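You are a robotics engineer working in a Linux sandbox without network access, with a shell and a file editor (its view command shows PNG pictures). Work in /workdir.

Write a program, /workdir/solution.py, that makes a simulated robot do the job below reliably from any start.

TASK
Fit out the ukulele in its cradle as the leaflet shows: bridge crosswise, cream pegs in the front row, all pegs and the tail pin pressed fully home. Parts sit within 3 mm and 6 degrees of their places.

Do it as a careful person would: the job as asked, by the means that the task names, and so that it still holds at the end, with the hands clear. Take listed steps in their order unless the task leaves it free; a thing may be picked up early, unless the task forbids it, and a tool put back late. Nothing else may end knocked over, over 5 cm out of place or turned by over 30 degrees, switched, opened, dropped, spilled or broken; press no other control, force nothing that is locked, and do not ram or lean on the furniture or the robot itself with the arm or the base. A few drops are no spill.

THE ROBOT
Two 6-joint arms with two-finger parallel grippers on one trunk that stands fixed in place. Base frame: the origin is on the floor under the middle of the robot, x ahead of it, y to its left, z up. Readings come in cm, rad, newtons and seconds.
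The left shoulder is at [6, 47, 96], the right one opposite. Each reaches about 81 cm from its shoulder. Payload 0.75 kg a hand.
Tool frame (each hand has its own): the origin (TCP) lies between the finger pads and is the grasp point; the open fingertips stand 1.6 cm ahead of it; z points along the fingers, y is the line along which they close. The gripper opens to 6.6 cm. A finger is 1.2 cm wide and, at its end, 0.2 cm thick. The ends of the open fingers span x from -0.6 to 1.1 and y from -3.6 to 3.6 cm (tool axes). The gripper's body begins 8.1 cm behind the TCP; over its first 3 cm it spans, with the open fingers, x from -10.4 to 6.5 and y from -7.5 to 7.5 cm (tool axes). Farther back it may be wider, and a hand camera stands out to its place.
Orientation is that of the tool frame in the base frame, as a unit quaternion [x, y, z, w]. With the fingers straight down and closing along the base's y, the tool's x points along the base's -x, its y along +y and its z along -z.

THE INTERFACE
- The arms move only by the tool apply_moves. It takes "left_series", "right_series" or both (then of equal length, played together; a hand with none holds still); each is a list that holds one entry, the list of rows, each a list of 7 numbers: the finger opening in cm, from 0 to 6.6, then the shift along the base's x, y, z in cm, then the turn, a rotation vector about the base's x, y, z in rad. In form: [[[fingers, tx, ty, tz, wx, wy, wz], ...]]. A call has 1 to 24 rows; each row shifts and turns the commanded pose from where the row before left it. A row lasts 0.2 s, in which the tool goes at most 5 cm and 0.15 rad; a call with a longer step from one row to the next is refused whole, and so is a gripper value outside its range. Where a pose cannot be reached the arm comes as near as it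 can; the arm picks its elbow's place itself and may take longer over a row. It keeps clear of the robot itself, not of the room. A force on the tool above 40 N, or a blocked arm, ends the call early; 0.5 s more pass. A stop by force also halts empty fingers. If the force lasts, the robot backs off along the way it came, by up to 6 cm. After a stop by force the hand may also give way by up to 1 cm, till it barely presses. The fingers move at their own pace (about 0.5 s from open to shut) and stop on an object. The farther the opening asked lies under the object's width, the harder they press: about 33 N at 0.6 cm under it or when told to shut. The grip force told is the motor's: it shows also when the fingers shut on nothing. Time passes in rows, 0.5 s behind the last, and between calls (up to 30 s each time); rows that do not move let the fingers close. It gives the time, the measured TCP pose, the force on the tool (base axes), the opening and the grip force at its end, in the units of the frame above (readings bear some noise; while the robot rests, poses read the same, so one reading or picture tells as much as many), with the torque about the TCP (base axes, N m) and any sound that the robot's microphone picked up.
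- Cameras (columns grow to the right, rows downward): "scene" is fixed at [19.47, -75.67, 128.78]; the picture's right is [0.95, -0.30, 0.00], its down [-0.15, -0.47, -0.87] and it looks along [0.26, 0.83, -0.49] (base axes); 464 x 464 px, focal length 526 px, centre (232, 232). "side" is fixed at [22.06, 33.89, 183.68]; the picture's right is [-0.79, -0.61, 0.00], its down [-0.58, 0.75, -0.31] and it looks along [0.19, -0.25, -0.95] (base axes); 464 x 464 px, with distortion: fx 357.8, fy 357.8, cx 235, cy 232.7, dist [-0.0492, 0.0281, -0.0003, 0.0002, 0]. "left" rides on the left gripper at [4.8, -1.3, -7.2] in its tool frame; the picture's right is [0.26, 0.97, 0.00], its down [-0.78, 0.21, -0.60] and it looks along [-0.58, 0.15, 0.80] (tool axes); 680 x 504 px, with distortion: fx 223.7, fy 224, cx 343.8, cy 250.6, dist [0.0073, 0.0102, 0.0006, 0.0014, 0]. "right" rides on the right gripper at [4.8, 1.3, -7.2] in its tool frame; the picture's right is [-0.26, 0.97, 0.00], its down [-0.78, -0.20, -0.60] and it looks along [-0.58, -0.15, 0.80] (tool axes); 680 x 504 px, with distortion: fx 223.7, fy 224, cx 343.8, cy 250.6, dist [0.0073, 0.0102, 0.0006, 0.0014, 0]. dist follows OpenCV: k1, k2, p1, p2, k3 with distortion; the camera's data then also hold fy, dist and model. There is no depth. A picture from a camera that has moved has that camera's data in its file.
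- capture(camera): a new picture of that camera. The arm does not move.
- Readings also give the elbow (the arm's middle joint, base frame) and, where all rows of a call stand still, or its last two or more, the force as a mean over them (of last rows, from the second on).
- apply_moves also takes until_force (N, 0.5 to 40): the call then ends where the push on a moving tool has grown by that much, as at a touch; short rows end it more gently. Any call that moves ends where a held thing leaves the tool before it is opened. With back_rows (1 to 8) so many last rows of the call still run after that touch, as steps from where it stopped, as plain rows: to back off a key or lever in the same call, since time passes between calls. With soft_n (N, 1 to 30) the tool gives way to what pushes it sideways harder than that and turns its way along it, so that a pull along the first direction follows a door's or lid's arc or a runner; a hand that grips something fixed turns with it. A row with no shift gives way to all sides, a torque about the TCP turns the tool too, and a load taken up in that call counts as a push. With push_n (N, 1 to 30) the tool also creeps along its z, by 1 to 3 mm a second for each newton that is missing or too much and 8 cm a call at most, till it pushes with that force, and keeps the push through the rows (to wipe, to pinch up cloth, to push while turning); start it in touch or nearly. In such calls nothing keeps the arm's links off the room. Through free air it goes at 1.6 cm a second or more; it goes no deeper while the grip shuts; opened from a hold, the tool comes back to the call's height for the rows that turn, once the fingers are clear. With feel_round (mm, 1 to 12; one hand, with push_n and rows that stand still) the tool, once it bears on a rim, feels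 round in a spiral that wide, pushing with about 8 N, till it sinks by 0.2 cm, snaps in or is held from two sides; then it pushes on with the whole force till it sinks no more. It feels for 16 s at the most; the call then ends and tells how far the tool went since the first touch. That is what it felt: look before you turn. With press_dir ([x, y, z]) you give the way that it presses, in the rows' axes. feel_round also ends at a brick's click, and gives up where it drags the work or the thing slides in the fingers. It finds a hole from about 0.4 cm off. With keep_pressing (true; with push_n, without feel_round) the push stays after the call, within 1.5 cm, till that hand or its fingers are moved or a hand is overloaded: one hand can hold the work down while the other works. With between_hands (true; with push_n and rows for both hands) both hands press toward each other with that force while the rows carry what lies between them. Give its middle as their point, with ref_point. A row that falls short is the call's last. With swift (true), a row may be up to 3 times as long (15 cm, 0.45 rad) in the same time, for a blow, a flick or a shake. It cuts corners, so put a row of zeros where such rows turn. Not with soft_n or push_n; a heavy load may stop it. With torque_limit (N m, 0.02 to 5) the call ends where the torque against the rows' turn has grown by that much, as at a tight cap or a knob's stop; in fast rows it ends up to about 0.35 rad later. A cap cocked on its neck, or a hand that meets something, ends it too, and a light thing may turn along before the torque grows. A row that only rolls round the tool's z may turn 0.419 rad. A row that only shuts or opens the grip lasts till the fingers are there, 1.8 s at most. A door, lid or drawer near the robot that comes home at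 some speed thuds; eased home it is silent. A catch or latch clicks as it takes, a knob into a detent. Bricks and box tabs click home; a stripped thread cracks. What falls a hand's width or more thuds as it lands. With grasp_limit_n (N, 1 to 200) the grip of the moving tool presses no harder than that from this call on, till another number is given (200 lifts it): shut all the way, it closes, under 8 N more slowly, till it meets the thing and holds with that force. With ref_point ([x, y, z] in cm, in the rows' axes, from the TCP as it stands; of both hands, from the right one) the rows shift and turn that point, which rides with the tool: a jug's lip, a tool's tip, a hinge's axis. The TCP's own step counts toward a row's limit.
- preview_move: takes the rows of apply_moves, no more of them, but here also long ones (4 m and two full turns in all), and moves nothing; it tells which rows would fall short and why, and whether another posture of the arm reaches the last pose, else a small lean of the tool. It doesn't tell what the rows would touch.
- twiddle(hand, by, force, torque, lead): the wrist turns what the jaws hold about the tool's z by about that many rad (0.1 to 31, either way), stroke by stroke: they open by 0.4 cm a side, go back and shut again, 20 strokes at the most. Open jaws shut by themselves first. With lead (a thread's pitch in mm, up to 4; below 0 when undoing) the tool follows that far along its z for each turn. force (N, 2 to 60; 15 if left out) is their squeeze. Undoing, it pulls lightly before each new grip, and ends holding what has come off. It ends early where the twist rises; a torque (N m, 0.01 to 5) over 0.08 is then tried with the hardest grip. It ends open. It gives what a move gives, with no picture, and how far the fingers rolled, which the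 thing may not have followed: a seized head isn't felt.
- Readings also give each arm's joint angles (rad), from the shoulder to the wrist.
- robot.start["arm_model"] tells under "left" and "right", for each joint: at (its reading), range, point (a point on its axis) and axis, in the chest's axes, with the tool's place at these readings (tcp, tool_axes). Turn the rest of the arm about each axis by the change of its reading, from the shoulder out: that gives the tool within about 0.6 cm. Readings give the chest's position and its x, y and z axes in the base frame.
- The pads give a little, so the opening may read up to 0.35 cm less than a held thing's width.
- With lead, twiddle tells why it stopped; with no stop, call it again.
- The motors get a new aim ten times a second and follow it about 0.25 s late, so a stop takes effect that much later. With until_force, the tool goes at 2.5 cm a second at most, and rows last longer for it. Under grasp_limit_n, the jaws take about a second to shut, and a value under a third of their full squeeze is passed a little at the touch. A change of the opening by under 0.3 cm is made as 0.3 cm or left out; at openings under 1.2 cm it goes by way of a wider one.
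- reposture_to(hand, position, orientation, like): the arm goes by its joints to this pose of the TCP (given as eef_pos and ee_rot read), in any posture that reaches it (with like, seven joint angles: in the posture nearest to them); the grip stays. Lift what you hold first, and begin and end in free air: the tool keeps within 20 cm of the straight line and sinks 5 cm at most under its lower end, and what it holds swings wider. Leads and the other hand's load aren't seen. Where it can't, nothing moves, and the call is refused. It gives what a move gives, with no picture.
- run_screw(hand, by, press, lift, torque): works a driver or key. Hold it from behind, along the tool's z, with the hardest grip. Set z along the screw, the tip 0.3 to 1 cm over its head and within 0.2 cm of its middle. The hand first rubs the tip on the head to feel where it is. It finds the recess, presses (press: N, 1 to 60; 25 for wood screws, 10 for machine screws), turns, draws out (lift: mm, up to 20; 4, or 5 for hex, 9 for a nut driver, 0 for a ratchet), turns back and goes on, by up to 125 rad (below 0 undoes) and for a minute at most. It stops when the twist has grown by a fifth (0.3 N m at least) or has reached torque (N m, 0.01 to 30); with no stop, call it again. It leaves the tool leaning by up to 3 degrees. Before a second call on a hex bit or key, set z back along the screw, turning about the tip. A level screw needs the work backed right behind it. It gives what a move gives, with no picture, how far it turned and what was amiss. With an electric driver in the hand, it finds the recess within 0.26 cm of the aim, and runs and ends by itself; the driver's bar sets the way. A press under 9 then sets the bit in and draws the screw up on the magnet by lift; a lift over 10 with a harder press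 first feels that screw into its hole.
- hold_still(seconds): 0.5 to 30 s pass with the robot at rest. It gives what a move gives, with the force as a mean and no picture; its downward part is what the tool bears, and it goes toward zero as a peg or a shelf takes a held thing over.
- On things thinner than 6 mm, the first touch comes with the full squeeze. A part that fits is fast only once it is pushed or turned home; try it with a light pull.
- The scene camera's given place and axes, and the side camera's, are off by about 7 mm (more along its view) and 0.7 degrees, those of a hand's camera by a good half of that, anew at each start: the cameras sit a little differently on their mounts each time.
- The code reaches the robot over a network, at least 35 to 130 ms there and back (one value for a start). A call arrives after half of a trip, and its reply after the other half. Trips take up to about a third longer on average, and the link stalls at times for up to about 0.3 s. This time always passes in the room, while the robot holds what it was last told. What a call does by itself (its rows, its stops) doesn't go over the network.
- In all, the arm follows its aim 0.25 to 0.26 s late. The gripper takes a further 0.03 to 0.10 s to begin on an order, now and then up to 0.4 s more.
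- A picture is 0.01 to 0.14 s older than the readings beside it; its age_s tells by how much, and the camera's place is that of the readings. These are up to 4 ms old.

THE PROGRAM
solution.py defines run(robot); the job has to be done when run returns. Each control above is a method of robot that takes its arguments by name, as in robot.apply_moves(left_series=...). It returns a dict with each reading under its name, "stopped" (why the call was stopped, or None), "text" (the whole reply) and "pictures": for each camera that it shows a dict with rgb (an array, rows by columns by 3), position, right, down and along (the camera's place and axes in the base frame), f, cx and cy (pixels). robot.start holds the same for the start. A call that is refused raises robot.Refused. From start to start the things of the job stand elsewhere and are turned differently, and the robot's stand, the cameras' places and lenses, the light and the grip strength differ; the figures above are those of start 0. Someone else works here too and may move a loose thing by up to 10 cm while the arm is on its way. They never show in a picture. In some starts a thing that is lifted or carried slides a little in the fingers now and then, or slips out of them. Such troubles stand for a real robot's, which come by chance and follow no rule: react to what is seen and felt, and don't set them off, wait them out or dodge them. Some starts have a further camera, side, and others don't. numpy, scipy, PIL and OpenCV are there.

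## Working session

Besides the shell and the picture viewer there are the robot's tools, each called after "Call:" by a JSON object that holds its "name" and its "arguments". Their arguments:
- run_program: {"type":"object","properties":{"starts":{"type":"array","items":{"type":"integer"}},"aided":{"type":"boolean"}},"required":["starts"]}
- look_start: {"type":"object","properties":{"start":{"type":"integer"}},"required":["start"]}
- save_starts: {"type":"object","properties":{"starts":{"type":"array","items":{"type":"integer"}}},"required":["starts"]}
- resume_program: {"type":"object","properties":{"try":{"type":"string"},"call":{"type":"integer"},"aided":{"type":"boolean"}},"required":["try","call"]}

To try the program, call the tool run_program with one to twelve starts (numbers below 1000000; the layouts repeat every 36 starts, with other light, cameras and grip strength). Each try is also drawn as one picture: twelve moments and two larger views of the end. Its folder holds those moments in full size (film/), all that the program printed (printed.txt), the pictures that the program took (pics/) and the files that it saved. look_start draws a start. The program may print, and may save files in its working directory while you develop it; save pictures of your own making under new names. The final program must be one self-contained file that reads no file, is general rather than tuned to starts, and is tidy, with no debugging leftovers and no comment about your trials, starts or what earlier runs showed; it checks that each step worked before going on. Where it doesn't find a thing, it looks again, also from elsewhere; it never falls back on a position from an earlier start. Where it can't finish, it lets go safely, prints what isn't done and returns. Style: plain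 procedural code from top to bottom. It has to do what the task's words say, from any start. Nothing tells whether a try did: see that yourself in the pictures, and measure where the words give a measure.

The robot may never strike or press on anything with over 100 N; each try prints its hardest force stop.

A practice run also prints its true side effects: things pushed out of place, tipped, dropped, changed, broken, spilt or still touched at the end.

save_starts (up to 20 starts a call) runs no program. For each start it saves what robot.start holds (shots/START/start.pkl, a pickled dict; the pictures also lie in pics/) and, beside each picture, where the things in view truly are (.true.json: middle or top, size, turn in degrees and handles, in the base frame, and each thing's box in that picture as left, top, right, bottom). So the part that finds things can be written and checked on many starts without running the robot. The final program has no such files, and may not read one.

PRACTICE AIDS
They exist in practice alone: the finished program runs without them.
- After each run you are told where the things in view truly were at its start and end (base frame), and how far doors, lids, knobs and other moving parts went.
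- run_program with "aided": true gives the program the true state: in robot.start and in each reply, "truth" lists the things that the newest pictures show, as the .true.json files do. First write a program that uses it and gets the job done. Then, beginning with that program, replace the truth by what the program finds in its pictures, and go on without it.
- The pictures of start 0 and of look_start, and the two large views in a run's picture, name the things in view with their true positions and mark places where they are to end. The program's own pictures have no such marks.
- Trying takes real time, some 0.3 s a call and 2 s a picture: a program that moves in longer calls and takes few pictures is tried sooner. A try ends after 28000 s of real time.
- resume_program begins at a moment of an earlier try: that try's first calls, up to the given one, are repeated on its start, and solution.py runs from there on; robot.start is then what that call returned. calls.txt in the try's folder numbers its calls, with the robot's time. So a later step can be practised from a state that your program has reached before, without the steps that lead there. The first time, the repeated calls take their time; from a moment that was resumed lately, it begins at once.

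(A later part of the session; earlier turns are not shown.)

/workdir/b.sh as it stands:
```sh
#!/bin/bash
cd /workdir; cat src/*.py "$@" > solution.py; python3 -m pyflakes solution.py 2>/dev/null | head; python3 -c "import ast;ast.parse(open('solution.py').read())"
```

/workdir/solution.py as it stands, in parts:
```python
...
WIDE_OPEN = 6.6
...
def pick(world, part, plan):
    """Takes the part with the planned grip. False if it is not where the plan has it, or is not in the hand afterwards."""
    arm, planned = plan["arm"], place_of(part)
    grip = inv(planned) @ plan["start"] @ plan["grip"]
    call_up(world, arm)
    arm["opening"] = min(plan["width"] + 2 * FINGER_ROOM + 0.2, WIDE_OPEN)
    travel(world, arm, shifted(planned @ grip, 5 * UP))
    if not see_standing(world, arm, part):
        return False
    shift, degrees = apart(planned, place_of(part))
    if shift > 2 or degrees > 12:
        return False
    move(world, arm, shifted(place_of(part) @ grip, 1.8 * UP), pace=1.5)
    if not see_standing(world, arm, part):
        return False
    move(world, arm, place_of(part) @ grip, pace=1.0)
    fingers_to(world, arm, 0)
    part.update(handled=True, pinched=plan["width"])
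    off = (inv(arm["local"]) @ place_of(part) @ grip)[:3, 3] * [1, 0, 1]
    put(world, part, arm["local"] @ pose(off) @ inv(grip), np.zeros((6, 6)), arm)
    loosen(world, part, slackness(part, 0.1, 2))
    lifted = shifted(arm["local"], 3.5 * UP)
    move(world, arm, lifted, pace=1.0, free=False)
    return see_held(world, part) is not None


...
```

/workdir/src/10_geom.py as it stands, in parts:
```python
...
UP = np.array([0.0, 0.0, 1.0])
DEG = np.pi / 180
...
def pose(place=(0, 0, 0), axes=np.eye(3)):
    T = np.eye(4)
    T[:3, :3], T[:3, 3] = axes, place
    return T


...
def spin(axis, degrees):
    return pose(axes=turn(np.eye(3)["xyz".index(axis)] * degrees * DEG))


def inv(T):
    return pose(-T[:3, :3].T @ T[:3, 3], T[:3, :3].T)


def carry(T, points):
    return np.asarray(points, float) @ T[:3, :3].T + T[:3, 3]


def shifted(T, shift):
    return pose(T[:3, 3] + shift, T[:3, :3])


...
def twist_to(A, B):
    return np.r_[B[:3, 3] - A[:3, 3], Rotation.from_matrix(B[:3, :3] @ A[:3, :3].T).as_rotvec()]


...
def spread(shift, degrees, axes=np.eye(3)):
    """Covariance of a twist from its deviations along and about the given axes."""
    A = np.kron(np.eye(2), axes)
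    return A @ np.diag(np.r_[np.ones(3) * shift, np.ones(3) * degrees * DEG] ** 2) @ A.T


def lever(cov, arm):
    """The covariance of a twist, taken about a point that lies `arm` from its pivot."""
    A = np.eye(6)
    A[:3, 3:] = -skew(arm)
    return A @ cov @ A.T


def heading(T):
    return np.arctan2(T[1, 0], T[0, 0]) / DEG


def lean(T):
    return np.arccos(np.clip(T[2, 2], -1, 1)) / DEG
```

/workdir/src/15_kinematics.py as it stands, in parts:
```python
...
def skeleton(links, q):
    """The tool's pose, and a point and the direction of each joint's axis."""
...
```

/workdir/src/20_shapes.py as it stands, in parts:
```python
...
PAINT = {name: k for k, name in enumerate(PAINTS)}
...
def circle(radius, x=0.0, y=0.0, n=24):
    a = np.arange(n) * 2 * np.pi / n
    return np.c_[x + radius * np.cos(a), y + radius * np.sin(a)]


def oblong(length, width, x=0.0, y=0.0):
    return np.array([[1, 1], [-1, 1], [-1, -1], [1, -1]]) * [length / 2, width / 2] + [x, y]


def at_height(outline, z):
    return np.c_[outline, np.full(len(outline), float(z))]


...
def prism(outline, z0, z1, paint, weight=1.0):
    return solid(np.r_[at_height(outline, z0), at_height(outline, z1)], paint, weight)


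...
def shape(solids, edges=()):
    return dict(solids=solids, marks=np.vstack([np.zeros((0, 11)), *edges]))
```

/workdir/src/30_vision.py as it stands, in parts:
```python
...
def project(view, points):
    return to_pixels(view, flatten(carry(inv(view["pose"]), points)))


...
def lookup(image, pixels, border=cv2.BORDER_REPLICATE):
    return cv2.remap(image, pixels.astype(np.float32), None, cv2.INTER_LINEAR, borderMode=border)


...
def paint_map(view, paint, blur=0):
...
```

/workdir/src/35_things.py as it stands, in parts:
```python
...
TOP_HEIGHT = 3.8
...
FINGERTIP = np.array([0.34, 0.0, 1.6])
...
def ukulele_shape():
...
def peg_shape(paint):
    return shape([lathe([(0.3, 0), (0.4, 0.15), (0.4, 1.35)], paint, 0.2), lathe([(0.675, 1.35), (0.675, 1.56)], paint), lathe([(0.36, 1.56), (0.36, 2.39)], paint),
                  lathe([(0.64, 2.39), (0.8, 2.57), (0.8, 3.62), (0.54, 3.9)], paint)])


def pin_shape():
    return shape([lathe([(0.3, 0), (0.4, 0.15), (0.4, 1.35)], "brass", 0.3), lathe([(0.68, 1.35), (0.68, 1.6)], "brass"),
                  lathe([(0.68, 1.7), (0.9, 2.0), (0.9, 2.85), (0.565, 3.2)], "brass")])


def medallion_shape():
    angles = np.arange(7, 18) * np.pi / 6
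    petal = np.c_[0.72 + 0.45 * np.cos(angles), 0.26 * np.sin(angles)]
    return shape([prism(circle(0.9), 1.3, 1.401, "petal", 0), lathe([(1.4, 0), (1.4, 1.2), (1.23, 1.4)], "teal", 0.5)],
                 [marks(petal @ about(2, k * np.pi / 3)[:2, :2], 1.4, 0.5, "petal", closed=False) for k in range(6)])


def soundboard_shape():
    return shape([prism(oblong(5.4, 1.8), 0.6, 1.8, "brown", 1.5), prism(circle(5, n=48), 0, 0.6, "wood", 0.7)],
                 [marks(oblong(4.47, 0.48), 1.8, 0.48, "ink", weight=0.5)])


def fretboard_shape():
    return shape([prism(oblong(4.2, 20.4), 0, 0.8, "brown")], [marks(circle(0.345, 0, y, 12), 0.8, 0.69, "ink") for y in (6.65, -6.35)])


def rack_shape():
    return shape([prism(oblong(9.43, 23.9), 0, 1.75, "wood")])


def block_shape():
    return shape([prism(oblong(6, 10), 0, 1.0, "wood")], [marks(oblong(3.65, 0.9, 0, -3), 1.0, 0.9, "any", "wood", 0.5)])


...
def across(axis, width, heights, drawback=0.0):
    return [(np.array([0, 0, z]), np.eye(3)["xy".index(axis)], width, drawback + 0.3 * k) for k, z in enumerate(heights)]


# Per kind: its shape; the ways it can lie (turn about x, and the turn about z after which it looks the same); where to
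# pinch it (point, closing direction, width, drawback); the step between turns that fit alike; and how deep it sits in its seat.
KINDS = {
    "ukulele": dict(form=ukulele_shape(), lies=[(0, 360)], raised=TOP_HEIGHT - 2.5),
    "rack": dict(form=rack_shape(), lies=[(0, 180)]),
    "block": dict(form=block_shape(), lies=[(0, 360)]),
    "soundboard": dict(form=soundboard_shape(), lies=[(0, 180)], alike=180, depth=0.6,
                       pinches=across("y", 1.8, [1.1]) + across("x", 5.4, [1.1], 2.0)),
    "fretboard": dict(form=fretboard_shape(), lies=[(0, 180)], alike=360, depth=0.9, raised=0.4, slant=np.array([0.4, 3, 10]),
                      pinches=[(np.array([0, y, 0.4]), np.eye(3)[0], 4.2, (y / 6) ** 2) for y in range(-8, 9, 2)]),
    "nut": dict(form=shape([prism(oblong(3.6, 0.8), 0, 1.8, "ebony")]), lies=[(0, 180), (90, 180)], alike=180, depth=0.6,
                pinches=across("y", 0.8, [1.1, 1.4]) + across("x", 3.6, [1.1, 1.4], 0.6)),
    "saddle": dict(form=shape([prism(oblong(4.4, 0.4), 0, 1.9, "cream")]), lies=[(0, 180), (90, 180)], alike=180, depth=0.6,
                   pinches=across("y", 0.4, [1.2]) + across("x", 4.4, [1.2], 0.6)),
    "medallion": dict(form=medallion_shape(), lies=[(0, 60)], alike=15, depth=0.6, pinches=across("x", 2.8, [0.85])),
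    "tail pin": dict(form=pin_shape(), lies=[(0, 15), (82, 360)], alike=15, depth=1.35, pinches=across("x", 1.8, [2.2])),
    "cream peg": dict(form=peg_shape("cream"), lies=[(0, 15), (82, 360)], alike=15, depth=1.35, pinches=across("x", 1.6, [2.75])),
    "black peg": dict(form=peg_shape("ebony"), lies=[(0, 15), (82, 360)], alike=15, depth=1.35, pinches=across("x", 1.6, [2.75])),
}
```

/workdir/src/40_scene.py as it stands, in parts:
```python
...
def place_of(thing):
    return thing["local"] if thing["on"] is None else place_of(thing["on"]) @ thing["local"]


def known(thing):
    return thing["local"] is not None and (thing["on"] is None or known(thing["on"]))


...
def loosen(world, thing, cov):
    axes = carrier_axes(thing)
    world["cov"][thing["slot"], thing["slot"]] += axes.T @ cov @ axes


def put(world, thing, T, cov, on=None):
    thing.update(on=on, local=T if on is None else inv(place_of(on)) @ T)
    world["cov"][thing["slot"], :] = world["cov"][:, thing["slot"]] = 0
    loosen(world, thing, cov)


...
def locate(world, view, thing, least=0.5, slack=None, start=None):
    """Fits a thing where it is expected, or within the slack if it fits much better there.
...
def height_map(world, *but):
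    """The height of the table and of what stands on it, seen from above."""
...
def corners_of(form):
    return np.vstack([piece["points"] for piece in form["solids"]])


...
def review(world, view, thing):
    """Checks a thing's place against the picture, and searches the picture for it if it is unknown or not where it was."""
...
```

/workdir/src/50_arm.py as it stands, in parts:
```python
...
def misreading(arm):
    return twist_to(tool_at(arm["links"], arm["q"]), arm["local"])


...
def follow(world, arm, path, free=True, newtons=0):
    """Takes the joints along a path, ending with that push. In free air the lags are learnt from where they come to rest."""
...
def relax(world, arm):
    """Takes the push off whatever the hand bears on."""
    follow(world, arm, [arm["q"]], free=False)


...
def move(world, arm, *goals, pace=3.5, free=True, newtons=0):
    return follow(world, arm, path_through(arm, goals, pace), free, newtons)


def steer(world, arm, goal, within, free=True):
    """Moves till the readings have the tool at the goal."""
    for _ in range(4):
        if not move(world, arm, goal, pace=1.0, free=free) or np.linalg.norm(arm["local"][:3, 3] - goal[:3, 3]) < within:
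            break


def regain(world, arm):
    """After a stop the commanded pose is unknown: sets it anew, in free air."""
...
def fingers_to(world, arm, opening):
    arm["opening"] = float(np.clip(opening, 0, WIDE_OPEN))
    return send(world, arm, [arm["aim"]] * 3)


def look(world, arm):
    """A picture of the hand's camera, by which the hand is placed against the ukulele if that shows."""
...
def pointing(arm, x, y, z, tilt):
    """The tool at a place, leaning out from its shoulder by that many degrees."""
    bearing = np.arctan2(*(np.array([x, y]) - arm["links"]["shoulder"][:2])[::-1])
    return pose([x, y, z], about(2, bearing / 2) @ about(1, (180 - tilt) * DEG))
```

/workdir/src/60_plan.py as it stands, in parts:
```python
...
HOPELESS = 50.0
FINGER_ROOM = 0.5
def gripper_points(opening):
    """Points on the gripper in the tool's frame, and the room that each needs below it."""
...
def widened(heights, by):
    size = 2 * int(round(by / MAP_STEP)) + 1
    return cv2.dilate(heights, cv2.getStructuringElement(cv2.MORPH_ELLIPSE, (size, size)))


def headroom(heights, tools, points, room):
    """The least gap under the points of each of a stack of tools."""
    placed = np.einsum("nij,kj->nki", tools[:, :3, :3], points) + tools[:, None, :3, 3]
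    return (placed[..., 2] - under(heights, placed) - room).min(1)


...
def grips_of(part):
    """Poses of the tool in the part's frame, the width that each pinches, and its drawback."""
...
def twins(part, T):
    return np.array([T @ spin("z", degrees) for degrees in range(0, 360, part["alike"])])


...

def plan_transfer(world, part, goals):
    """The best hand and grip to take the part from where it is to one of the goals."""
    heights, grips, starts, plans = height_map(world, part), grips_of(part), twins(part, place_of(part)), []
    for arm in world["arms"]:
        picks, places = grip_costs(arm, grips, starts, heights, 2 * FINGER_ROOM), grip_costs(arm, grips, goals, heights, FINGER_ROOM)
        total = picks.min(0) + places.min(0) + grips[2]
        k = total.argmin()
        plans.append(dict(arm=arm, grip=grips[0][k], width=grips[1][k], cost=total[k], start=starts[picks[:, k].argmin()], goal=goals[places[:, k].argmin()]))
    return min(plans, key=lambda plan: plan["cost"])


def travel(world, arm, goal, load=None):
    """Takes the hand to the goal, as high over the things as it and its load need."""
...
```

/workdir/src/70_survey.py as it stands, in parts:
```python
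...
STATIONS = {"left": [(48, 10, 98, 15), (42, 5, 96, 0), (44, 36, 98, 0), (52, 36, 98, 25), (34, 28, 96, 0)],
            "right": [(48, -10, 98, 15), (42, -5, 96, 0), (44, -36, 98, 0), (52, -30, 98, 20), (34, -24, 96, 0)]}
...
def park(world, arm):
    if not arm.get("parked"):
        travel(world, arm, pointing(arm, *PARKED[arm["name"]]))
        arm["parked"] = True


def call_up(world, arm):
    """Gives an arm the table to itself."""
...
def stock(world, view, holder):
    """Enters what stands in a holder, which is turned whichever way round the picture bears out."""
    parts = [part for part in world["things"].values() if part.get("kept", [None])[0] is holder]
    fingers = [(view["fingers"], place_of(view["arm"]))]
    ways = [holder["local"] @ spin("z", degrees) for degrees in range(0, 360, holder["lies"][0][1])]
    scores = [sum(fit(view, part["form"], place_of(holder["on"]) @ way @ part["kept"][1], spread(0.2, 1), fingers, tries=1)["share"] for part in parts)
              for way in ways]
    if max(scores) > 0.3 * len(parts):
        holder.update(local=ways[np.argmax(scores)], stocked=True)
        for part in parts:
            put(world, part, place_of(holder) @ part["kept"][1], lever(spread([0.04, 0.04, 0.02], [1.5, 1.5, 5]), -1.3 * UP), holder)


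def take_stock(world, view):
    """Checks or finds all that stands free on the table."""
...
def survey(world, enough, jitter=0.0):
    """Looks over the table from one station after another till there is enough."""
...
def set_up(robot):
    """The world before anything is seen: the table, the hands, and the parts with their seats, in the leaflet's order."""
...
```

View /workdir/v/a.png

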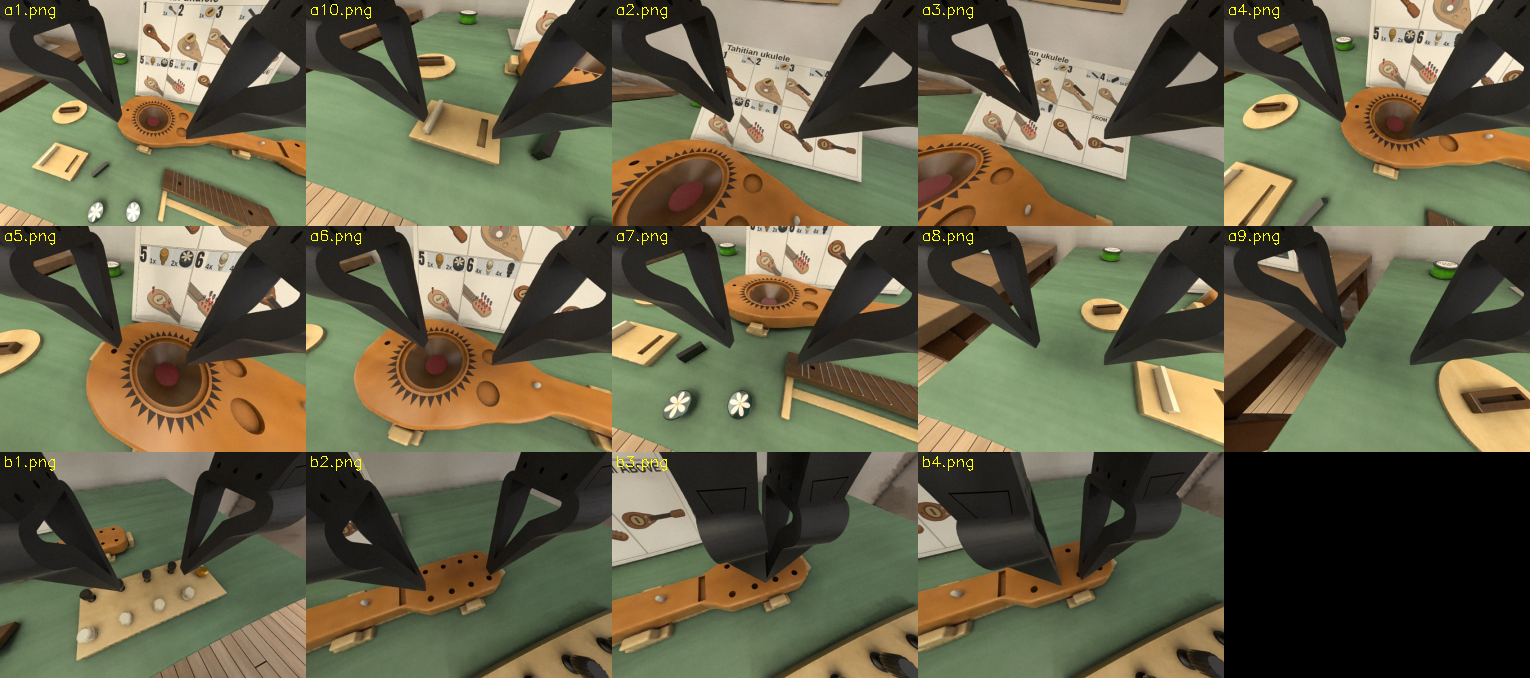

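```bash
cd /workdir; cat > src/75_hands.py <<'EOF'
# ---------------------------------------------------------------- taking and letting go


def apart(A, B):
    twist = twist_to(A, B)
    return np.linalg.norm(twist[:3]), np.linalg.norm(twist[3:]) / DEG


def slackness(part, shift, degrees):
    """The covariance of a held part that may have slid or turned so much between the fingertips."""
    tool = part["on"]["local"]
    cov = spread(shift * np.array([1, 0.25, 1]), degrees * np.array([0.3, 1, 0.5]), tool[:3, :3])
    return lever(cov, place_of(part)[:3, 3] - carry(tool, FINGERTIP))


def held(part):
    return part["on"] is part.get("hand") and part["hand"]["width"] > 0.5 * part["pinched"]


def see_held(world, part):
    """A look at a held part and at what lies under it. False if the part is no longer in the hand."""
    if not held(part):
        return False
    view = look(world, part["hand"])
    if part["host"] is not world["things"]["ukulele"]:
        locate(world, view, part["host"])
    loosen(world, part, slackness(part, 0.015, 0.4))
    any(locate(world, view, part, 0.45, slackness(part, *slack)) for slack in ((0.3, 8), (0.7, 20)))
    return True


def see_standing(world, arm, part):
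    """A look at a part that stands free or in its holder."""
    view = look(world, arm)
    if part["on"].get("stocked"):
        return locate(world, view, part["on"]) | locate(world, view, part)
    return review(world, view, part)


def pick(world, part, plan):
    """Takes the part with the planned grip. False if it is not where the plan has it, or is not in the hand afterwards."""
    arm, planned = plan["arm"], place_of(part)
    grip = inv(planned) @ plan["start"] @ plan["grip"]
    call_up(world, arm)
    arm["opening"] = min(plan["width"] + 2 * FINGER_ROOM + 0.2, WIDE_OPEN)
    for height in (5, 1.8):
        travel(world, arm, shifted(place_of(part) @ grip, height * UP))
        if not see_standing(world, arm, part):
            return False
        shift, degrees = apart(planned, place_of(part))
        if shift > 2 or degrees > 12:
            return False
    steer(world, arm, place_of(part) @ grip, 0.18)
    fingers_to(world, arm, 0)
    part.update(handled=True, hand=arm, pinched=plan["width"], last=place_of(part)[:3, 3])
    off = (inv(arm["local"]) @ place_of(part) @ grip)[:3, 3] * [1, 0, 1]
    put(world, part, arm["local"] @ pose(off) @ inv(grip), np.zeros((6, 6)), arm)
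    loosen(world, part, slackness(part, 0.1, 2))
    move(world, arm, shifted(arm["local"], 3 * UP), pace=1.0, free=False)
    return see_held(world, part)


def let_go(world, part, support):
    """Opens the fingers as wide as there is room for, and lifts the hand off the part."""
    arm, heights = part["hand"], widened(height_map(world, part), 0.2)
    relax(world, arm)
    openings = np.minimum(part["pinched"] + np.array([2.5, 1.6, 1.1, 0.7]), WIDE_OPEN)
    roomy = [w for w in openings if headroom(heights, arm["local"][None], *gripper_points(w))[0] > 0]
    put(world, part, place_of(part), spread(0.15, 3), support)
    part["left by"] = inv(place_of(part["host"])) @ arm["local"]
    fingers_to(world, arm, (roomy or openings[-1:])[0])
    move(world, arm, shifted(arm["local"], 3.5 * UP), pace=1.0, free=False)


# ---------------------------------------------------------------- setting a part into its seat

RUN_UP = np.array([0.6, 0, 0, 0, 0.8, 0.8]) * DEG
WAIST, SHOULDER, PITCH, ROLL = 0, 1, 4, 5


def seat_of(part, lift=0.0):
    """The part's seat, turned the way round that is nearest to how the part is now."""
    seat = place_of(part["host"]) @ part["seat"]
    yaw = heading(inv(seat) @ place_of(part))
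    return seat @ pose(lift * UP) @ spin("z", yaw if part["alike"] <= 15 else part["alike"] * round(yaw / part["alike"]))


def standing_over(part, goal):
    """How high the points of the part's foot are over where they would be at the goal, and how far aside at the most."""
    misses = carry(inv(goal) @ place_of(part), part["foot"]) - part["foot"]
    return misses[:, 2], np.linalg.norm(misses[:, :2], axis=1).max()


def joint_rates(part):
    """How a held part shifts, and turns about the vertical, with each joint."""
    arm = part["hand"]
    points, axes = skeleton(arm["links"], arm["q"])[1:]
    return np.c_[np.cross(axes, place_of(part)[:3, 3] - misreading(arm)[:3] - points), axes[:, 2]].T


def trim(world, part, goal):
    """Sets waist and wrist so that the shoulder alone will bring the held part down on the goal.
    A joint stops a little differently each time, so each takes run-ups till it stands right."""
    arm, joints = part["hand"], [WAIST, SHOULDER, PITCH, ROLL]
    turning = 0 if part["alike"] <= 15 else np.linalg.norm(part["foot"], axis=1).max()
    for attempt in range(14):
        rates, change = joint_rates(part), np.zeros(6)
        change[joints] = np.linalg.solve(rates[:, joints], twist_to(place_of(part), goal)[[0, 1, 2, 5]])
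        landing = rates - np.outer(rates[:, SHOULDER], rates[2] / rates[2, SHOULDER])
        off = np.abs(change) * np.linalg.norm(landing.T * [1, 1, 1, turning], axis=1) > part["leeway"] * (1 + attempt / 8)
        if not off.any():
            break
        end, run_up = arm["q"] + off * change.clip(-3 * DEG, 3 * DEG), off * RUN_UP * np.where(rates[2] > 1, -1, 1)
        if not follow(world, arm, [end - share * run_up for share in (1, 1, 2 / 3, 1 / 3, 0)]):
            break


def sink(world, part, by):
    """Lowers a held part by the shoulder alone, or raises it."""
    arm = part["hand"]
    end = arm["q"] - np.eye(6)[SHOULDER] * by / joint_rates(part)[2, SHOULDER]
    return follow(world, arm, np.linspace(arm["q"], end, 4)[1:], free=False)


def enter(world, part):
    """Pecks at the seat with the held part, looking before and after each peck, till its whole foot is in."""
    arm, pecks = part["hand"], 0
    for _ in range(70):
        if not see_held(world, part):
            return False
        mouth = seat_of(part, part["depth"])
        heights, aside = standing_over(part, mouth)
        if heights.max() < -part["entry"] and aside < 0.35:
            return True
        if heights.min() < 0.15:
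            move(world, arm, shifted(arm["local"], (0.55 - heights.min()) * UP), pace=0.4, free=False)
            regain(world, arm)
        elif aside > 0.45 or heights.max() > 1.1 or np.ptp(heights) > 0.12 or apart(mouth, place_of(part))[1] > 2:
            regain(world, arm)
            steer(world, arm, shifted(mouth, 0.55 * UP) @ inv(part["local"]), 0.25)
        else:
            angle, radius = 2.4 * pecks, 0.035 * np.sqrt(max(pecks - 2, 0))
            trim(world, part, shifted(mouth, [radius * np.cos(angle), radius * np.sin(angle), -0.03]))
            for depth in (0.1, 0.25):
                if standing_over(part, mouth)[0].max() > -part["entry"] - 0.03:
                    sink(world, part, standing_over(part, mouth)[0].max() + part["entry"] + depth)
            pecks += 1
    return False


def proud(part):
    return standing_over(part, seat_of(part))[0].max()


def push_in(world, part):
    """Takes a part that has entered its seat down to the bottom."""
    for newtons in part["pushes"]:
        move(world, part["hand"], seat_of(part, -0.1) @ inv(part["local"]), pace=0.3, free=False, newtons=newtons)
        if not see_held(world, part) or proud(part) < part["home"]:
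            break


def inspect(world, view, part):
    """Measures how high and how straight a part sits in its seat. False if it does not show there."""
    if part["host"] is not world["things"]["ukulele"]:
        locate(world, view, part["host"])
    T = seat_of(part, np.clip(standing_over(part, seat_of(part))[0].mean(), 0, part["depth"]))
    put(world, part, T, spread([0.03, 0.03, 0.2], [2, 2, 8 if part["alike"] <= 15 else 0.5]), part["host"])
    return locate(world, view, part)


def at_home(part):
    return proud(part) < part["home"] and lean(inv(seat_of(part)) @ place_of(part)) < 4


def overlook(world, part):
    """Brings the hand that left a part back over it."""
    call_up(world, part["hand"])
    travel(world, part["hand"], shifted(place_of(part["host"]) @ part["left by"], 3.5 * UP))


def press(world, part, newtons):
    """Presses on top of a part with the shut fingers."""
    arm = part["hand"]
    axes = arm["local"][:3, :3]
    tip = axes @ (FINGERTIP - [np.clip(8 * axes[2, 0], -0.45, 0.45), 0, 0])
    top = corners_of(part["form"])[:, 2].max()
    regain(world, arm)
    arm["opening"] = 0
    for gap in (1.2, 0.4):
        steer(world, arm, pose(carry(place_of(part), top * UP) + gap * UP - tip, axes), 0.12)
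        look(world, arm)
    move(world, arm, pose(carry(seat_of(part), top * UP) - tip, axes), pace=0.3, free=False, newtons=newtons)
    relax(world, arm)
    arm["opening"] = min(part["pinched"] + 1.5, WIDE_OPEN)
    move(world, arm, shifted(arm["local"], 2.5 * UP), pace=1.0, free=False)


def make_sure(world, part):
    """Checks that a part that the hand stands over is home, and presses it while it is in its seat but too high."""
    for newtons in (*part["presses"], None):
        if not inspect(world, look(world, part["hand"]), part):
            return False
        if at_home(part) or newtons is None or standing_over(part, seat_of(part))[0].min() > part["depth"] - 0.1:
            return at_home(part)
        press(world, part, newtons)


def install(world, part, goal):
    """Carries the held part to its seat, sets it in and lets go. False if it did not get in."""
    travel(world, part["hand"], shifted(goal, (part["depth"] + 1.8) * UP) @ inv(part["local"]), part)
    if not enter(world, part):
        return False
    push_in(world, part)
    let_go(world, part, part["host"])
    return True


# ---------------------------------------------------------------- setting a part down on the table


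def bare_spots(world, arm, part):
    """Places in the middle of the table with room for the part, by a fresh picture."""
    call_up(world, arm)
    travel(world, arm, pointing(arm, *STATIONS[arm["name"]][1]))
    view, level = look(world, arm), place_of(world["things"]["table"])[2, 3]
    spots = np.array([(x, y, level) for x in range(30, 56, 2) for y in range(-24, 25, 2)])
    room = np.linalg.norm(part["foot"], axis=1).max() + 2.2
    rings = np.vstack([at_height(circle(radius, n=16), 0) for radius in np.arange(0.3, room + 0.5, 0.5)])
    return spots[lookup(paint_map(view, PAINT["table"]), project(view, spots[:, None] + rings), cv2.BORDER_CONSTANT).mean(1) > 0.97]


def plan_relay(world, part, seats):
    """The best plan to stand the part on the table somewhere from where a hand takes it well to its seat."""
    nearest = min(world["arms"], key=lambda arm: np.linalg.norm(arm["links"]["shoulder"] - place_of(part)[:3, 3]))
    spots = bare_spots(world, nearest, part)
    best = dict(cost=np.inf)
    while len(spots):
        spot = spots[np.argmin(np.linalg.norm(spots[:, :2] - [42, 0], axis=1))]
        spots = spots[np.linalg.norm(spots - spot, axis=1) > 5]
        for yaw in range(0, part["alike"], 45):
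            T = pose(spot) @ spin("z", yaw)
            plan = plan_transfer(world, part, twins(part, T))
            if plan["cost"] < best["cost"]:
                plan["cost"] += plan_transfer(world, part, seats, T)["cost"]
                best = min(best, plan, key=lambda plan: plan["cost"])
    return dict(best, relay=True)


def set_down(world, part, goal):
    """Stands the held part on the table at the goal."""
    arm, table = part["hand"], world["things"]["table"]
    travel(world, arm, shifted(goal, 2 * UP) @ inv(part["local"]), part)
    for gap in (0.8, 0.6):
        if not see_held(world, part):
            return False
        steer(world, arm, shifted(goal, (place_of(table)[2, 3] + gap - goal[2, 3]) * UP) @ inv(part["local"]), 0.25)
    for _ in range(6):
        before = place_of(part)[2, 3]
        sink(world, part, 0.4)
        if before - place_of(part)[2, 3] < 0.1 and before < place_of(table)[2, 3] + 0.35:
            break
    let_go(world, part, table)
    return review(world, look(world, arm), part)


EOF
cat > src/80_job.py <<'EOF'
# ---------------------------------------------------------------- the job

AWKWARD = 12.0


def missing(world):
    return [thing for thing in world["things"].values() if not known(thing)]


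def find(world, part):
    """Looks for a part round where it last was, then over the whole table."""
    if "last" in part:
        arm = min(world["arms"], key=lambda arm: np.linalg.norm(arm["links"]["shoulder"] - part["last"]))
        for dx, dy, z in ((-4, 0, 88), (-9, 7, 91), (-9, -7, 91), (-14, 0, 94), (3, 0, 92)):
            call_up(world, arm)
            arm["opening"] = WIDE_OPEN
            travel(world, arm, pointing(arm, part["last"][0] + dx, part["last"][1] + dy, z, 5))
            take_stock(world, look(world, arm))
            if known(part):
                return True
    for jitter in (0, 3, -3):
        survey(world, lambda arm, k: known(part), jitter)
    return known(part)


def fit_part(world, part):
    """Takes a part to its seat, by way of the table if no one grip will do, and starts anew when it goes astray."""
    for _ in range(8):
        if not known(part) and not find(world, part):
            return False
        seats = twins(part, place_of(part["host"]) @ part["seat"] @ pose(0.2 * UP))
        plan = plan_transfer(world, part, seats)
        if plan["cost"] > AWKWARD:
            relay = plan_relay(world, part, seats)
            plan = relay if relay["cost"] + AWKWARD / 2 < plan["cost"] else plan
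        if plan["cost"] > HOPELESS:
            return False
        if not pick(world, part, plan):
            pass
        elif "relay" in plan:
            set_down(world, part, plan["goal"])
        elif install(world, part, plan["goal"]) and make_sure(world, part):
            return True
        if part["on"] is plan["arm"]:
            part.update(last=place_of(part)[:3, 3], local=None, on=None)
            fingers_to(world, plan["arm"], WIDE_OPEN)
    return False


def run(robot):
    world = set_up(robot)
    for arm in world["arms"]:
        regain(world, arm)
    survey(world, lambda arm, k: k >= 3 and (arm["name"] == "left" or not missing(world)))
    for part in world["parts"]:
        part["done"] = part["host"].get("done", True) and fit_part(world, part)
    for arm in world["arms"]:
        park(world, arm)
    undone = [part["name"] for part in world["parts"] if not part["done"]]
    print("Not done: " + ", ".join(undone) if undone else "The ukulele is fitted out.")
EOF
python3 - <<'EOF'
p='/workdir/src/35_things.py'; s=open(p).read()
a=s.index('# Per kind')
s=s[:a]+'''# Per kind: its shape; the ways it can lie (turn about x, and the turn about z after which it looks the same); where to
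# pinch it (point, closing direction, width, drawback); the step between turns that fit alike; the foot that goes into its
# seat, and how deep; how closely to aim; from what depth on it is caught; how near the bottom it counts as home; and the
# forces with which to push it in from the grip and to press it from above.
LOOSE_FIT = dict(depth=0.6, leeway=0.02, entry=0.1, home=0.15, pushes=(2,), presses=(5, 10))
PUSH_FIT = dict(lies=[(0, 15), (82, 360)], alike=15, foot=at_height(circle(0.3, n=8), 0), depth=1.35, leeway=0.04, entry=0.2, home=0.06,
                pushes=(9, 14), presses=(18, 26, 34))
KINDS = {
    "ukulele": dict(form=ukulele_shape(), lies=[(0, 360)], raised=TOP_HEIGHT - 2.5),
    "rack": dict(form=rack_shape(), lies=[(0, 180)]),
    "block": dict(form=block_shape(), lies=[(0, 360)]),
    "soundboard": dict(LOOSE_FIT, form=soundboard_shape(), lies=[(0, 180)], alike=180, foot=at_height(circle(5), 0),
                       pinches=across("y", 1.8, [1.1]) + across("x", 5.4, [1.1], 2.0)),
    "fretboard": dict(LOOSE_FIT, form=fretboard_shape(), lies=[(0, 180)], alike=360, raised=0.4, slant=np.array([0.4, 3, 10]),
                      foot=np.array([[0.5, 6.65, 0], [-0.5, 6.65, 0], [0, -6.35, 0]]), depth=0.9, leeway=0.04, entry=0.28,
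                      pinches=[(np.array([0, y, 0.4]), np.eye(3)[0], 4.2, (y / 6) ** 2) for y in range(-8, 9, 2)]),
    "nut": dict(LOOSE_FIT, form=shape([prism(oblong(3.6, 0.8), 0, 1.8, "ebony")]), lies=[(0, 180), (90, 180)], alike=180,
                foot=at_height(oblong(3.6, 0.8), 0), pinches=across("y", 0.8, [1.1, 1.4]) + across("x", 3.6, [1.1, 1.4], 0.6)),
    "saddle": dict(LOOSE_FIT, form=shape([prism(oblong(4.4, 0.4), 0, 1.9, "cream")]), lies=[(0, 180), (90, 180)], alike=180,
                   foot=at_height(oblong(4.4, 0.4), 0), pinches=across("y", 0.4, [1.2]) + across("x", 4.4, [1.2], 0.6)),
    "medallion": dict(LOOSE_FIT, form=medallion_shape(), lies=[(0, 60)], alike=15, foot=at_height(circle(1.4), 0), pinches=across("x", 2.8, [0.85])),
    "tail pin": dict(PUSH_FIT, form=pin_shape(), pinches=across("x", 1.8, [2.2])),
    "cream peg": dict(PUSH_FIT, form=peg_shape("cream"), pinches=across("x", 1.6, [2.75])),
    "black peg": dict(PUSH_FIT, form=peg_shape("ebony"), pinches=across("x", 1.6, [2.75])),
}


'''
open(p,'w').write(s)
p='/workdir/src/60_plan.py'; s=open(p).read()
s=s.replace('''def plan_transfer(world, part, goals):
    """The best hand and grip to take the part from where it is to one of the goals."""
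    heights, grips, starts, plans = height_map(world, part), grips_of(part), twins(part, place_of(part)), []''','''def plan_transfer(world, part, goals, start=None):
    """The best hand and grip to take the part from where it is, or from the start, to one of the goals."""
    heights, grips, starts, plans = height_map(world, part), grips_of(part), twins(part, place_of(part) if start is None else start), []''')
open(p,'w').write(s)
EOF
cat t5.py
```

```text
from eng import *
def world_from_truth(st):
    start=pickle.load(open(f'shots/{st}/start.pkl','rb')); world=set_up(Fake(start)); th=world['things']; TR=truth(st)
    pin=[t for t in TR if 'pin' in t['name']]; sad=[t for t in TR if 'saddle' in t['name']]
    c=np.array(pin[0]['centre'][:2])+[16.25,39.8] if pin else np.array(sad[0]['centre'][:2])+[17,-39.2]
    P=lambda n,T,on=None: put(world,th[n],T,spread(.1,.1),on or th['table'])
    P('ukulele',pose([c[0],c[1]+18.25,77.8])); P('rack',pose([c[0]-16.25,c[1]-29.8,74])); P('block',pose([c[0]-17,c[1]+36.2,74]))
    for p in world['parts']:
        if 'kept' in p: P(p['name'],place_of(p['kept'][0])@p['kept'][1],p['kept'][0])
    k=0
    for t in TR:
        for n in('soundboard','fretboard','nut','medallion'):
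            if n in t['name']:
                T=shifted(spin('z',t['yaw']+90),t['centre'][:2]+[74])
                if n=='fretboard': T=T@spin('y',-t['tilt']); T[:3,3]=np.array(t['centre'])-0.45*T[:3,2]
                if n=='medallion':
                    k+=1; n+=f' {k}'
                    if k>2: continue
                P(n,T)
    return world
if __name__=='__main__':
  for st in map(int,sys.argv[1:]):
    world=world_from_truth(st); s=f'{st}: '; t0=time.time()
    for p in world['parts']:
        seat=place_of(p['host'])@p['seat']
        if known(p):
            pl=plan_transfer(world,p,twins(p,shifted(seat,0.2*UP))); T=pl['goal']@pl['grip']
            s+=f"{p['name'][:3]} {pl['arm']['name'][0]}{pl['cost']:.1f}/{np.arcsin(-T[2,0])/DEG:.0f}{'' if len(set(x[2] for x in p['pinches']))<2 else 'w%.1f'%pl['width']}  "
        put(world,p,seat,spread(.1,.1),p['host'])
    print(s,'%.1f'%(time.time()-t0))
```

```bash
cd /workdir; python3 - <<'EOF'
p='src/75_hands.py'; s=open(p).read()
s=s.replace('''    view = look(world, arm)
    if part["on"].get("stocked"):
        return locate(world, view, part["on"]) | locate(world, view, part)
    return review(world, view, part)
''','''    view, holder = look(world, arm), part["on"]
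    part["last"] = place_of(part)[:3, 3]
    if not holder.get("stocked"):
        return review(world, view, part)
    if locate(world, view, holder) | locate(world, view, part):
        return True
    holder.update(stocked=False, local=None)
    return False
''').replace(''', pinched=plan["width"], last=place_of(part)[:3, 3])''',''', pinched=plan["width"])''')
open(p,'w').write(s)
p='src/70_survey.py'; s=open(p).read()
s=s.replace('''    parts = [part for part in world["things"].values() if part.get("kept", [None])[0] is holder]
''','''    parts = [part for part in world["parts"] if part.get("kept", [None])[0] is holder and not part.get("handled")]
''')
open(p,'w').write(s)
EOF
cat > dev/hooks.py <<'EOF'


import pickle, time, traceback
LOG, MOVES, CLOCK = [], [], [0.0]
_look, _fit, _run = look, fit, run
OUT = open("log.txt", "w")
def fmt(a):
    return " ".join(str(np.round(x, 2).tolist() if isinstance(x, np.ndarray) else round(float(x), 2) if isinstance(x, (float, np.floating)) else x) for x in a)
def say(*a):
    OUT.write("%d " % (len(LOG) - 1) + fmt(a) + "\n"); OUT.flush()
def snapshot(world):
    return {n: place_of(t) for n, t in world["things"].items() if known(t)}
def close_log(world):
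    if LOG and "after" not in LOG[-1]:
        LOG[-1]["after"] = snapshot(world); LOG[-1]["cam"] = LOG[-1].pop("view")["pose"]
        pickle.dump(LOG[-1], open("look%03d.pkl" % (len(LOG) - 1), "wb")); LOG[-1] = dict(after=0)
class Spy:
    def __init__(s, robot): s.robot, s.start, s.Refused, s.calls = robot, robot.start, robot.Refused, 0
    def __getattr__(s, name):
        def call(**k):
            r = getattr(s.robot, name)(**k); s.last = r; s.calls += 1; CLOCK[0] = r.get("time", CLOCK[0])
            extra = {k: v for k, v in r.items() if not k.startswith(("left_", "right_", "chest")) and k not in ("text", "pictures", "time", "truth") and v is not None}
            if extra: say("call", s.calls, name, str(extra)[:300])
            return r
        return call
def look(world, arm):
    close_log(world)
    LOG.append(dict(fits=[], hand=arm["name"], width=arm["width"], before=snapshot(world), call=world["robot"].calls))
    view = _look(world, arm); r = world["robot"].last
    pic = dict(r["pictures"][arm["name"]]); pic["rgb"] = cv2.imencode(".png", pic["rgb"])[1]
    LOG[-1].update(picture=pic, view=view, q=arm["q"], truth=r.get("truth"))
    return view
def fit(view, form, T, cov, others=(), start=None, tries=3):
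    f = _fit(view, form, T, cov, others, start, tries)
    if LOG and "fits" in LOG[-1]:
        kind = [k for k, v in KINDS.items() if v["form"] is form]
        LOG[-1]["fits"].append((kind[0] if kind else "fingers", T, cov, f))
    return f
_send = send
def send(world, arm, aims, **o):
    close_log(world)
    r = _send(world, arm, aims, **o); arm["force"] = np.array(world["robot"].last[arm["name"] + "_contact_force"])
    return r
def shares():
    return " ".join("%s %.2f/%d" % (k[:3], f["share"], f["count"]) for k, _, _, f in LOG[-1].get("fits", [])[-3:])
_follow = follow
def follow(world, arm, path, free=True, newtons=0):
    rec = dict(hand=arm["name"], q0=arm["q"], aim0=arm["aim"], path=np.array(path), lags=arm["lags"].copy(), free=free, newtons=newtons, look=len(LOG), astray=arm["astray"])
    r = _follow(world, arm, path, free, newtons)
    MOVES.append(dict(rec, q=arm["q"], aim=arm["aim"], ran=r, force=arm["force"], links=arm["links"]))
    return r
def where(part):
    if not known(part) or not known(part["host"]): return ["?"]
    d = twist_to(seat_of(part, part["depth"]), place_of(part))
    return [d[:3], (d[3:] / DEG).round(1)]
def traced(name, tell):
    inner = globals()[name]
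    def outer(world, *a, **k):
        c = world["robot"].calls; r = inner(world, *a, **k); say(name, *tell(r, world["robot"].calls - c, *a)); return r
    globals()[name] = outer
traced("see_held", lambda r, n, p: [*where(p), "F", p["hand"]["force"].round(0).astype(int), "w", p["hand"]["width"], (inv(p["hand"]["local"]) @ place_of(p))[:3, 3], shares()])
traced("see_standing", lambda r, n, a, p: [r, place_of(p)[:3, 3] if known(p) else None, shares()])
traced("trim", lambda r, n, p, g: [n, *where(p)])
traced("sink", lambda r, n, p, by: [by, *where(p)])
traced("inspect", lambda r, n, v, p: [p["name"], r, "proud", proud(p), *where(p), shares()])
traced("press", lambda r, n, p, f: [f])
traced("pick", lambda r, n, p, pl: [p["name"], r, pl["arm"]["name"], "cost", pl["cost"], "w", pl["width"], "tilt", np.arcsin(-(pl["goal"] @ pl["grip"])[2, 0]) / DEG, "relay" in pl])
traced("set_down", lambda r, n, p, g: [r, g[:3, 3], place_of(p)[:3, 3] if known(p) else None, lean(place_of(p)) if known(p) else None, shares()])
traced("find", lambda r, n, p: [p["name"], r, *([place_of(p)[:3, 3], lean(place_of(p))] if r else [])])
traced("survey", lambda r, n, *a: [n])
traced("fit_part", lambda r, n, p: ["=====", p["name"], r, n, "calls; now", WORLD[0]["robot"].calls, "t", CLOCK[0], "cpu", time.process_time(), "wall", time.time() - T0])
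WORLD, T0, _set_up = [], time.time(), set_up
def set_up(robot):
    WORLD.append(_set_up(Spy(robot))); return WORLD[0]
def run(robot):
    try: _run(robot)
    except Exception: print(traceback.format_exc()[-900:])
    close_log(WORLD[0]); pickle.dump(MOVES, open("moves.pkl", "wb"))
    print(len(LOG), "looks", WORLD[0]["robot"].calls, "calls", round(CLOCK[0]), "s; wall", round(time.time() - T0))
EOF
./b.sh dev/hooks.py
```

```text
(no output)
```

Call:
{"name": "run_program", "arguments": {"starts": [12]}}

```text
start 12: the program ran to its end; ended at 5568 s after 3641 calls; force stops 154, the hardest at 50 N; side effects: uke peg3 on the floor; picture: runs/014_start12/film.png
truly, at the start (base frame, cm): round soundboard middle [49.8, 39.8, 74.9], turned -83.0 degrees; cream bone saddle middle [39.0, 28.5, 75.4], turned -90.0 degrees; black string nut middle [44.1, 16.9, 74.9], turned -127.0 degrees; dark fretboard middle [34.3, -8.7, 75.0], turned -90.0 degrees; shell medallion middle [33.4, 15.9, 74.7], turned -68.0 degrees; shell medallion middle [43.4, -11.3, 74.7], turned -21.0 degrees; cream tuning peg middle [37.0, -30.5, 76.3], turned -90.0 degrees; cream tuning peg middle [37.0, -35.5, 76.3], turned -90.0 degrees; cream tuning peg middle [37.0, -40.5, 76.3], turned -90.0 degrees; cream tuning peg middle [37.0, -45.5, 76.3], turned -90.0 degrees; black tuning peg middle [42.5, -30.5, 76.3], turned -90.0 degrees; black tuning peg middle [42.5, -35.5, 76.3], turned -90.0 degrees; black tuning peg middle [42.5, -40.5, 76.3], turned -90.0 degrees; black tuning peg middle [42.5, -45.5, 76.3], turned -90.0 degrees; brass tail pin middle [39.7, -50.5, 76.0], turned -90.0 degrees; ukulele body middle [56.0, -10.7, 76.9], turned -90.0 degrees
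truly, at the end (base frame, cm): 
Not done: fretboard, nut, saddle, medallion 1, medallion 2, cream peg 1, cream peg 3, cream peg 4
1000 looks 3449 calls 5568 s; wall 7612
```

```bash
cd /workdir; R=runs/014_start12; wc $R/log.txt; grep -n "=====" $R/log.txt; head -75 $R/log.txt | cut -c1-190
```

```text
  4593  96824 527657 runs/014_start12/log.txt
72:15 fit_part ===== soundboard True 42 calls; now 59 t 112.4 cpu 14.76 wall 127.56
1023:171 fit_part ===== fretboard False 634 calls; now 693 t 1126.8 cpu 139.42 wall 1461.06
1478:286 fit_part ===== nut False 358 calls; now 1051 t 1745.8 cpu 213.09 wall 2341.23
1650:335 fit_part ===== saddle False 147 calls; now 1198 t 2058.7 cpu 260.74 wall 2724.99
1730:351 fit_part ===== tail pin True 55 calls; now 1253 t 2160.3 cpu 272.04 wall 2848.52
2757:626 fit_part ===== medallion 1 False 795 calls; now 2048 t 3539.1 cpu 536.46 wall 4721.7
2837:656 fit_part ===== medallion 2 False 75 calls; now 2123 t 3749.9 cpu 602.83 wall 4977.9
2884:667 fit_part ===== black peg 1 True 31 calls; now 2154 t 3810.8 cpu 612.41 wall 5053.13
2923:675 fit_part ===== black peg 2 True 27 calls; now 2181 t 3861.4 cpu 617.96 wall 5118.28
2965:684 fit_part ===== black peg 3 True 28 calls; now 2209 t 3907.9 cpu 623.75 wall 5187.26
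3019:696 fit_part ===== black peg 4 True 38 calls; now 2247 t 3966.3 cpu 630.79 wall 5266.87
3058:706 fit_part ===== cream peg 1 False 30 calls; now 2277 t 4045.0 cpu 655.96 wall 5362.61
3984:870 fit_part ===== cream peg 2 True 649 calls; now 2926 t 4990.7 cpu 727.21 wall 6811.85
4498:978 fit_part ===== cream peg 3 False 435 calls; now 3361 t 5446.2 cpu 797.06 wall 7468.51
4591:999 fit_part ===== cream peg 4 False 86 calls; now 3447 t 5556.1 cpu 824.02 wall 7603.03
-1 call 3 apply_moves {"right joints allow a turn about the tool's z of": [2.967, -2.967]}
-1 call 4 apply_moves {"left joints allow a turn about the tool's z of": [3.316, -2.618]}
0 call 5 capture {'taken': ''}
0 call 6 apply_moves {"left joints allow a turn about the tool's z of": [3.491, -2.618]}
1 call 7 capture {'taken': ''}
1 call 8 apply_moves {"left joints allow a turn about the tool's z of": [3.142, -2.793]}
2 call 9 capture {'taken': ''}
2 call 10 apply_moves {"left joints allow a turn about the tool's z of": [2.967, -2.967]}
2 call 12 apply_moves {"right joints allow a turn about the tool's z of": [2.618, -3.491]}
3 call 13 capture {'taken': ''}
3 call 14 apply_moves {"right joints allow a turn about the tool's z of": [2.618, -3.491]}
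4 call 15 capture {'taken': ''}
4 call 16 apply_moves {"right joints allow a turn about the tool's z of": [2.793, -3.142]}
5 call 17 capture {'taken': ''}
5 survey 15
5 call 18 apply_moves {"right joints allow a turn about the tool's z of": [2.967, -2.967]}
5 call 20 apply_moves {"left joints allow a turn about the tool's z of": [4.014, -2.094]}
6 call 21 capture {'taken': ''}
6 see_standing True [49.86, 39.63, 74.1] uku 0.00/0 sou 0.80/342
6 call 22 apply_moves {"left joints allow a turn about the tool's z of": [4.014, -2.094]}
7 call 23 capture {'taken': ''}
7 see_standing True [49.79, 39.65, 74.09] sou 0.79/364 sou 0.45/241 sou 0.79/365
7 call 24 apply_moves {"left joints allow a turn about the tool's z of": [4.189, -1.92]}
7 call 25 apply_moves {"left joints allow a turn about the tool's z of": [4.189, -1.92]}
7 call 26 apply_moves {"left joints allow a turn about the tool's z of": [4.014, -2.094]}
8 call 27 capture {'taken': ''}
8 see_held [-6.19, 32.62, -0.88] [-0.4, 1.1, 9.0] F [2, 0, -9] w 1.7 [1.0, -0.01, 2.51] uku 0.00/0 sou 0.83/323
8 pick soundboard True left cost 2.72 w 1.8 tilt 24.95 False
8 call 28 apply_moves {"left joints allow a turn about the tool's z of": [4.014, -2.094]}
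9 call 29 capture {'taken': ''}
9 see_held [0.34, 0.02, 1.56] [0.5, 1.5, 0.5] F [-4, 5, 3] w 1.7 [1.01, -0.01, 2.51] uku 0.95/727 sou 0.84/326
9 call 30 apply_moves {"left joints allow a turn about the tool's z of": [4.014, -1.92]}
10 call 31 capture {'taken': ''}
10 see_held [0.16, 0.06, 0.69] [-0.3, -0.2, 0.2] F [22, -23, -5] w 1.7 [1.01, -0.01, 2.51] uku 0.94/832 sou 0.82/323
10 call 32 apply_moves {"left joints allow a turn about the tool's z of": [4.014, -1.92]}
10 call 33 apply_moves {"left joints allow a turn about the tool's z of": [4.014, -1.92]}
10 trim 2 [0.06, -0.07, 0.4] [-0.8, -0.2, -0.0]
10 call 34 apply_moves {"left joints allow a turn about the tool's z of": [4.014, -1.92]}
10 sink 0.68 [-0.11, 0.05, -0.06] [-0.5, 0.0, -0.1]
10 call 35 apply_moves {"left joints allow a turn about the tool's z of": [4.014, -1.92]}
10 sink 0.33 [-0.07, 0.03, -0.16] [-0.5, -0.2, -0.1]
11 call 36 capture {'taken': ''}
11 see_held [-0.02, 0.06, -0.11] [-0.2, 0.1, -0.3] F [8, -8, 4] w 1.7 [1.0, -0.01, 2.49] uku 0.95/1029 sou 0.80/314 sou 0.83/318
11 call 37 apply_moves {"left joints allow a turn about the tool's z of": [4.014, -1.92]}
12 call 38 capture {'taken': ''}
12 see_held [-0.06, 0.09, 0.52] [-0.1, 0.1, -0.4] F [0, 0, -8] w 1.7 [1.01, -0.0, 2.49] uku 0.95/903 sou 0.81/324
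12 call 39 apply_moves {"left joints allow a turn about the tool's z of": [4.014, -1.92]}
12 call 40 apply_moves {"left joints allow a turn about the tool's z of": [4.014, -1.92]}
12 call 41 apply_moves {"left joints allow a turn about the tool's z of": [4.014, -1.92]}
12 call 42 apply_moves {"left joints allow a turn about the tool's z of": [4.014, -1.92]}
12 call 43 apply_moves {"left joints allow a turn about the tool's z of": [4.014, -1.92]}
12 call 44 apply_moves {"left joints allow a turn about the tool's z of": [4.014, -1.92]}
12 call 45 apply_moves {"left joints allow a turn about the tool's z of": [4.014, -1.92]}
12 call 46 apply_moves {"left joints allow a turn about the tool's z of": [4.014, -1.92]}
12 call 47 apply_moves {"left joints allow a turn about the tool's z of": [4.014, -1.92]}
12 call 48 apply_moves {"left joints allow a turn about the tool's z of": [4.014, -1.92]}
12 call 49 apply_moves {"left joints allow a turn about the tool's z of": [4.014, -1.92]}
12 call 50 apply_moves {"left joints allow a turn about the tool's z of": [4.014, -1.92]}
12 call 51 apply_moves {"left joints allow a turn about the tool's z of": [4.014, -1.92]}
12 call 52 apply_moves {"left joints allow a turn about the tool's z of": [4.014, -1.92]}
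12 trim 14 [-0.24, 0.03, -0.45] [-2.4, -1.0, -0.1]
13 call 53 capture {'taken': ''}
13 see_held [0.02, 0.04, -0.42] [-1.5, -0.2, -0.1] F [9, -8, -5] w 1.7 [1.0, -0.01, 2.49] uku 0.95/1116 sou 0.57/178 sou 0.76/199
13 call 54 apply_moves {"left joints allow a turn about the tool's z of": [4.014, -1.92]}
14 call 55 capture {'taken': ''}
14 see_held [0.02, 0.05, -0.49] [-0.1, -0.1, 0.2] F [-3, 5, 3] w 1.7 [1.0, -0.01, 2.49] uku 0.94/1124 sou 0.81/203
14 call 56 apply_moves {"left joints allow a turn about the tool's z of": [4.014, -1.92]}
14 call 57 apply_moves {"left joints allow a turn about the tool's z of": [4.014, -1.92]}
14 call 58 apply_moves {"left joints allow a turn about the tool's z of": [4.014, -1.92]}
15 call 59 capture {'taken': ''}
15 inspect soundboard True proud 0.07 [0.01, 0.04, -0.61] [0.4, 0.8, 0.3] uku 0.95/1031 sou 0.70/211
15 fit_part ===== soundboard True 42 calls; now 59 t 112.4 cpu 14.76 wall 127.56
15 call 60 apply_moves {"left joints allow a turn about the tool's z of": [3.491, -2.443]}
15 call 61 apply_moves {"left joints allow a turn about the tool's z of": [2.967, -2.967]}
15 call 63 apply_moves {"right joints allow a turn about the tool's z of": [3.491, -2.618]}
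```

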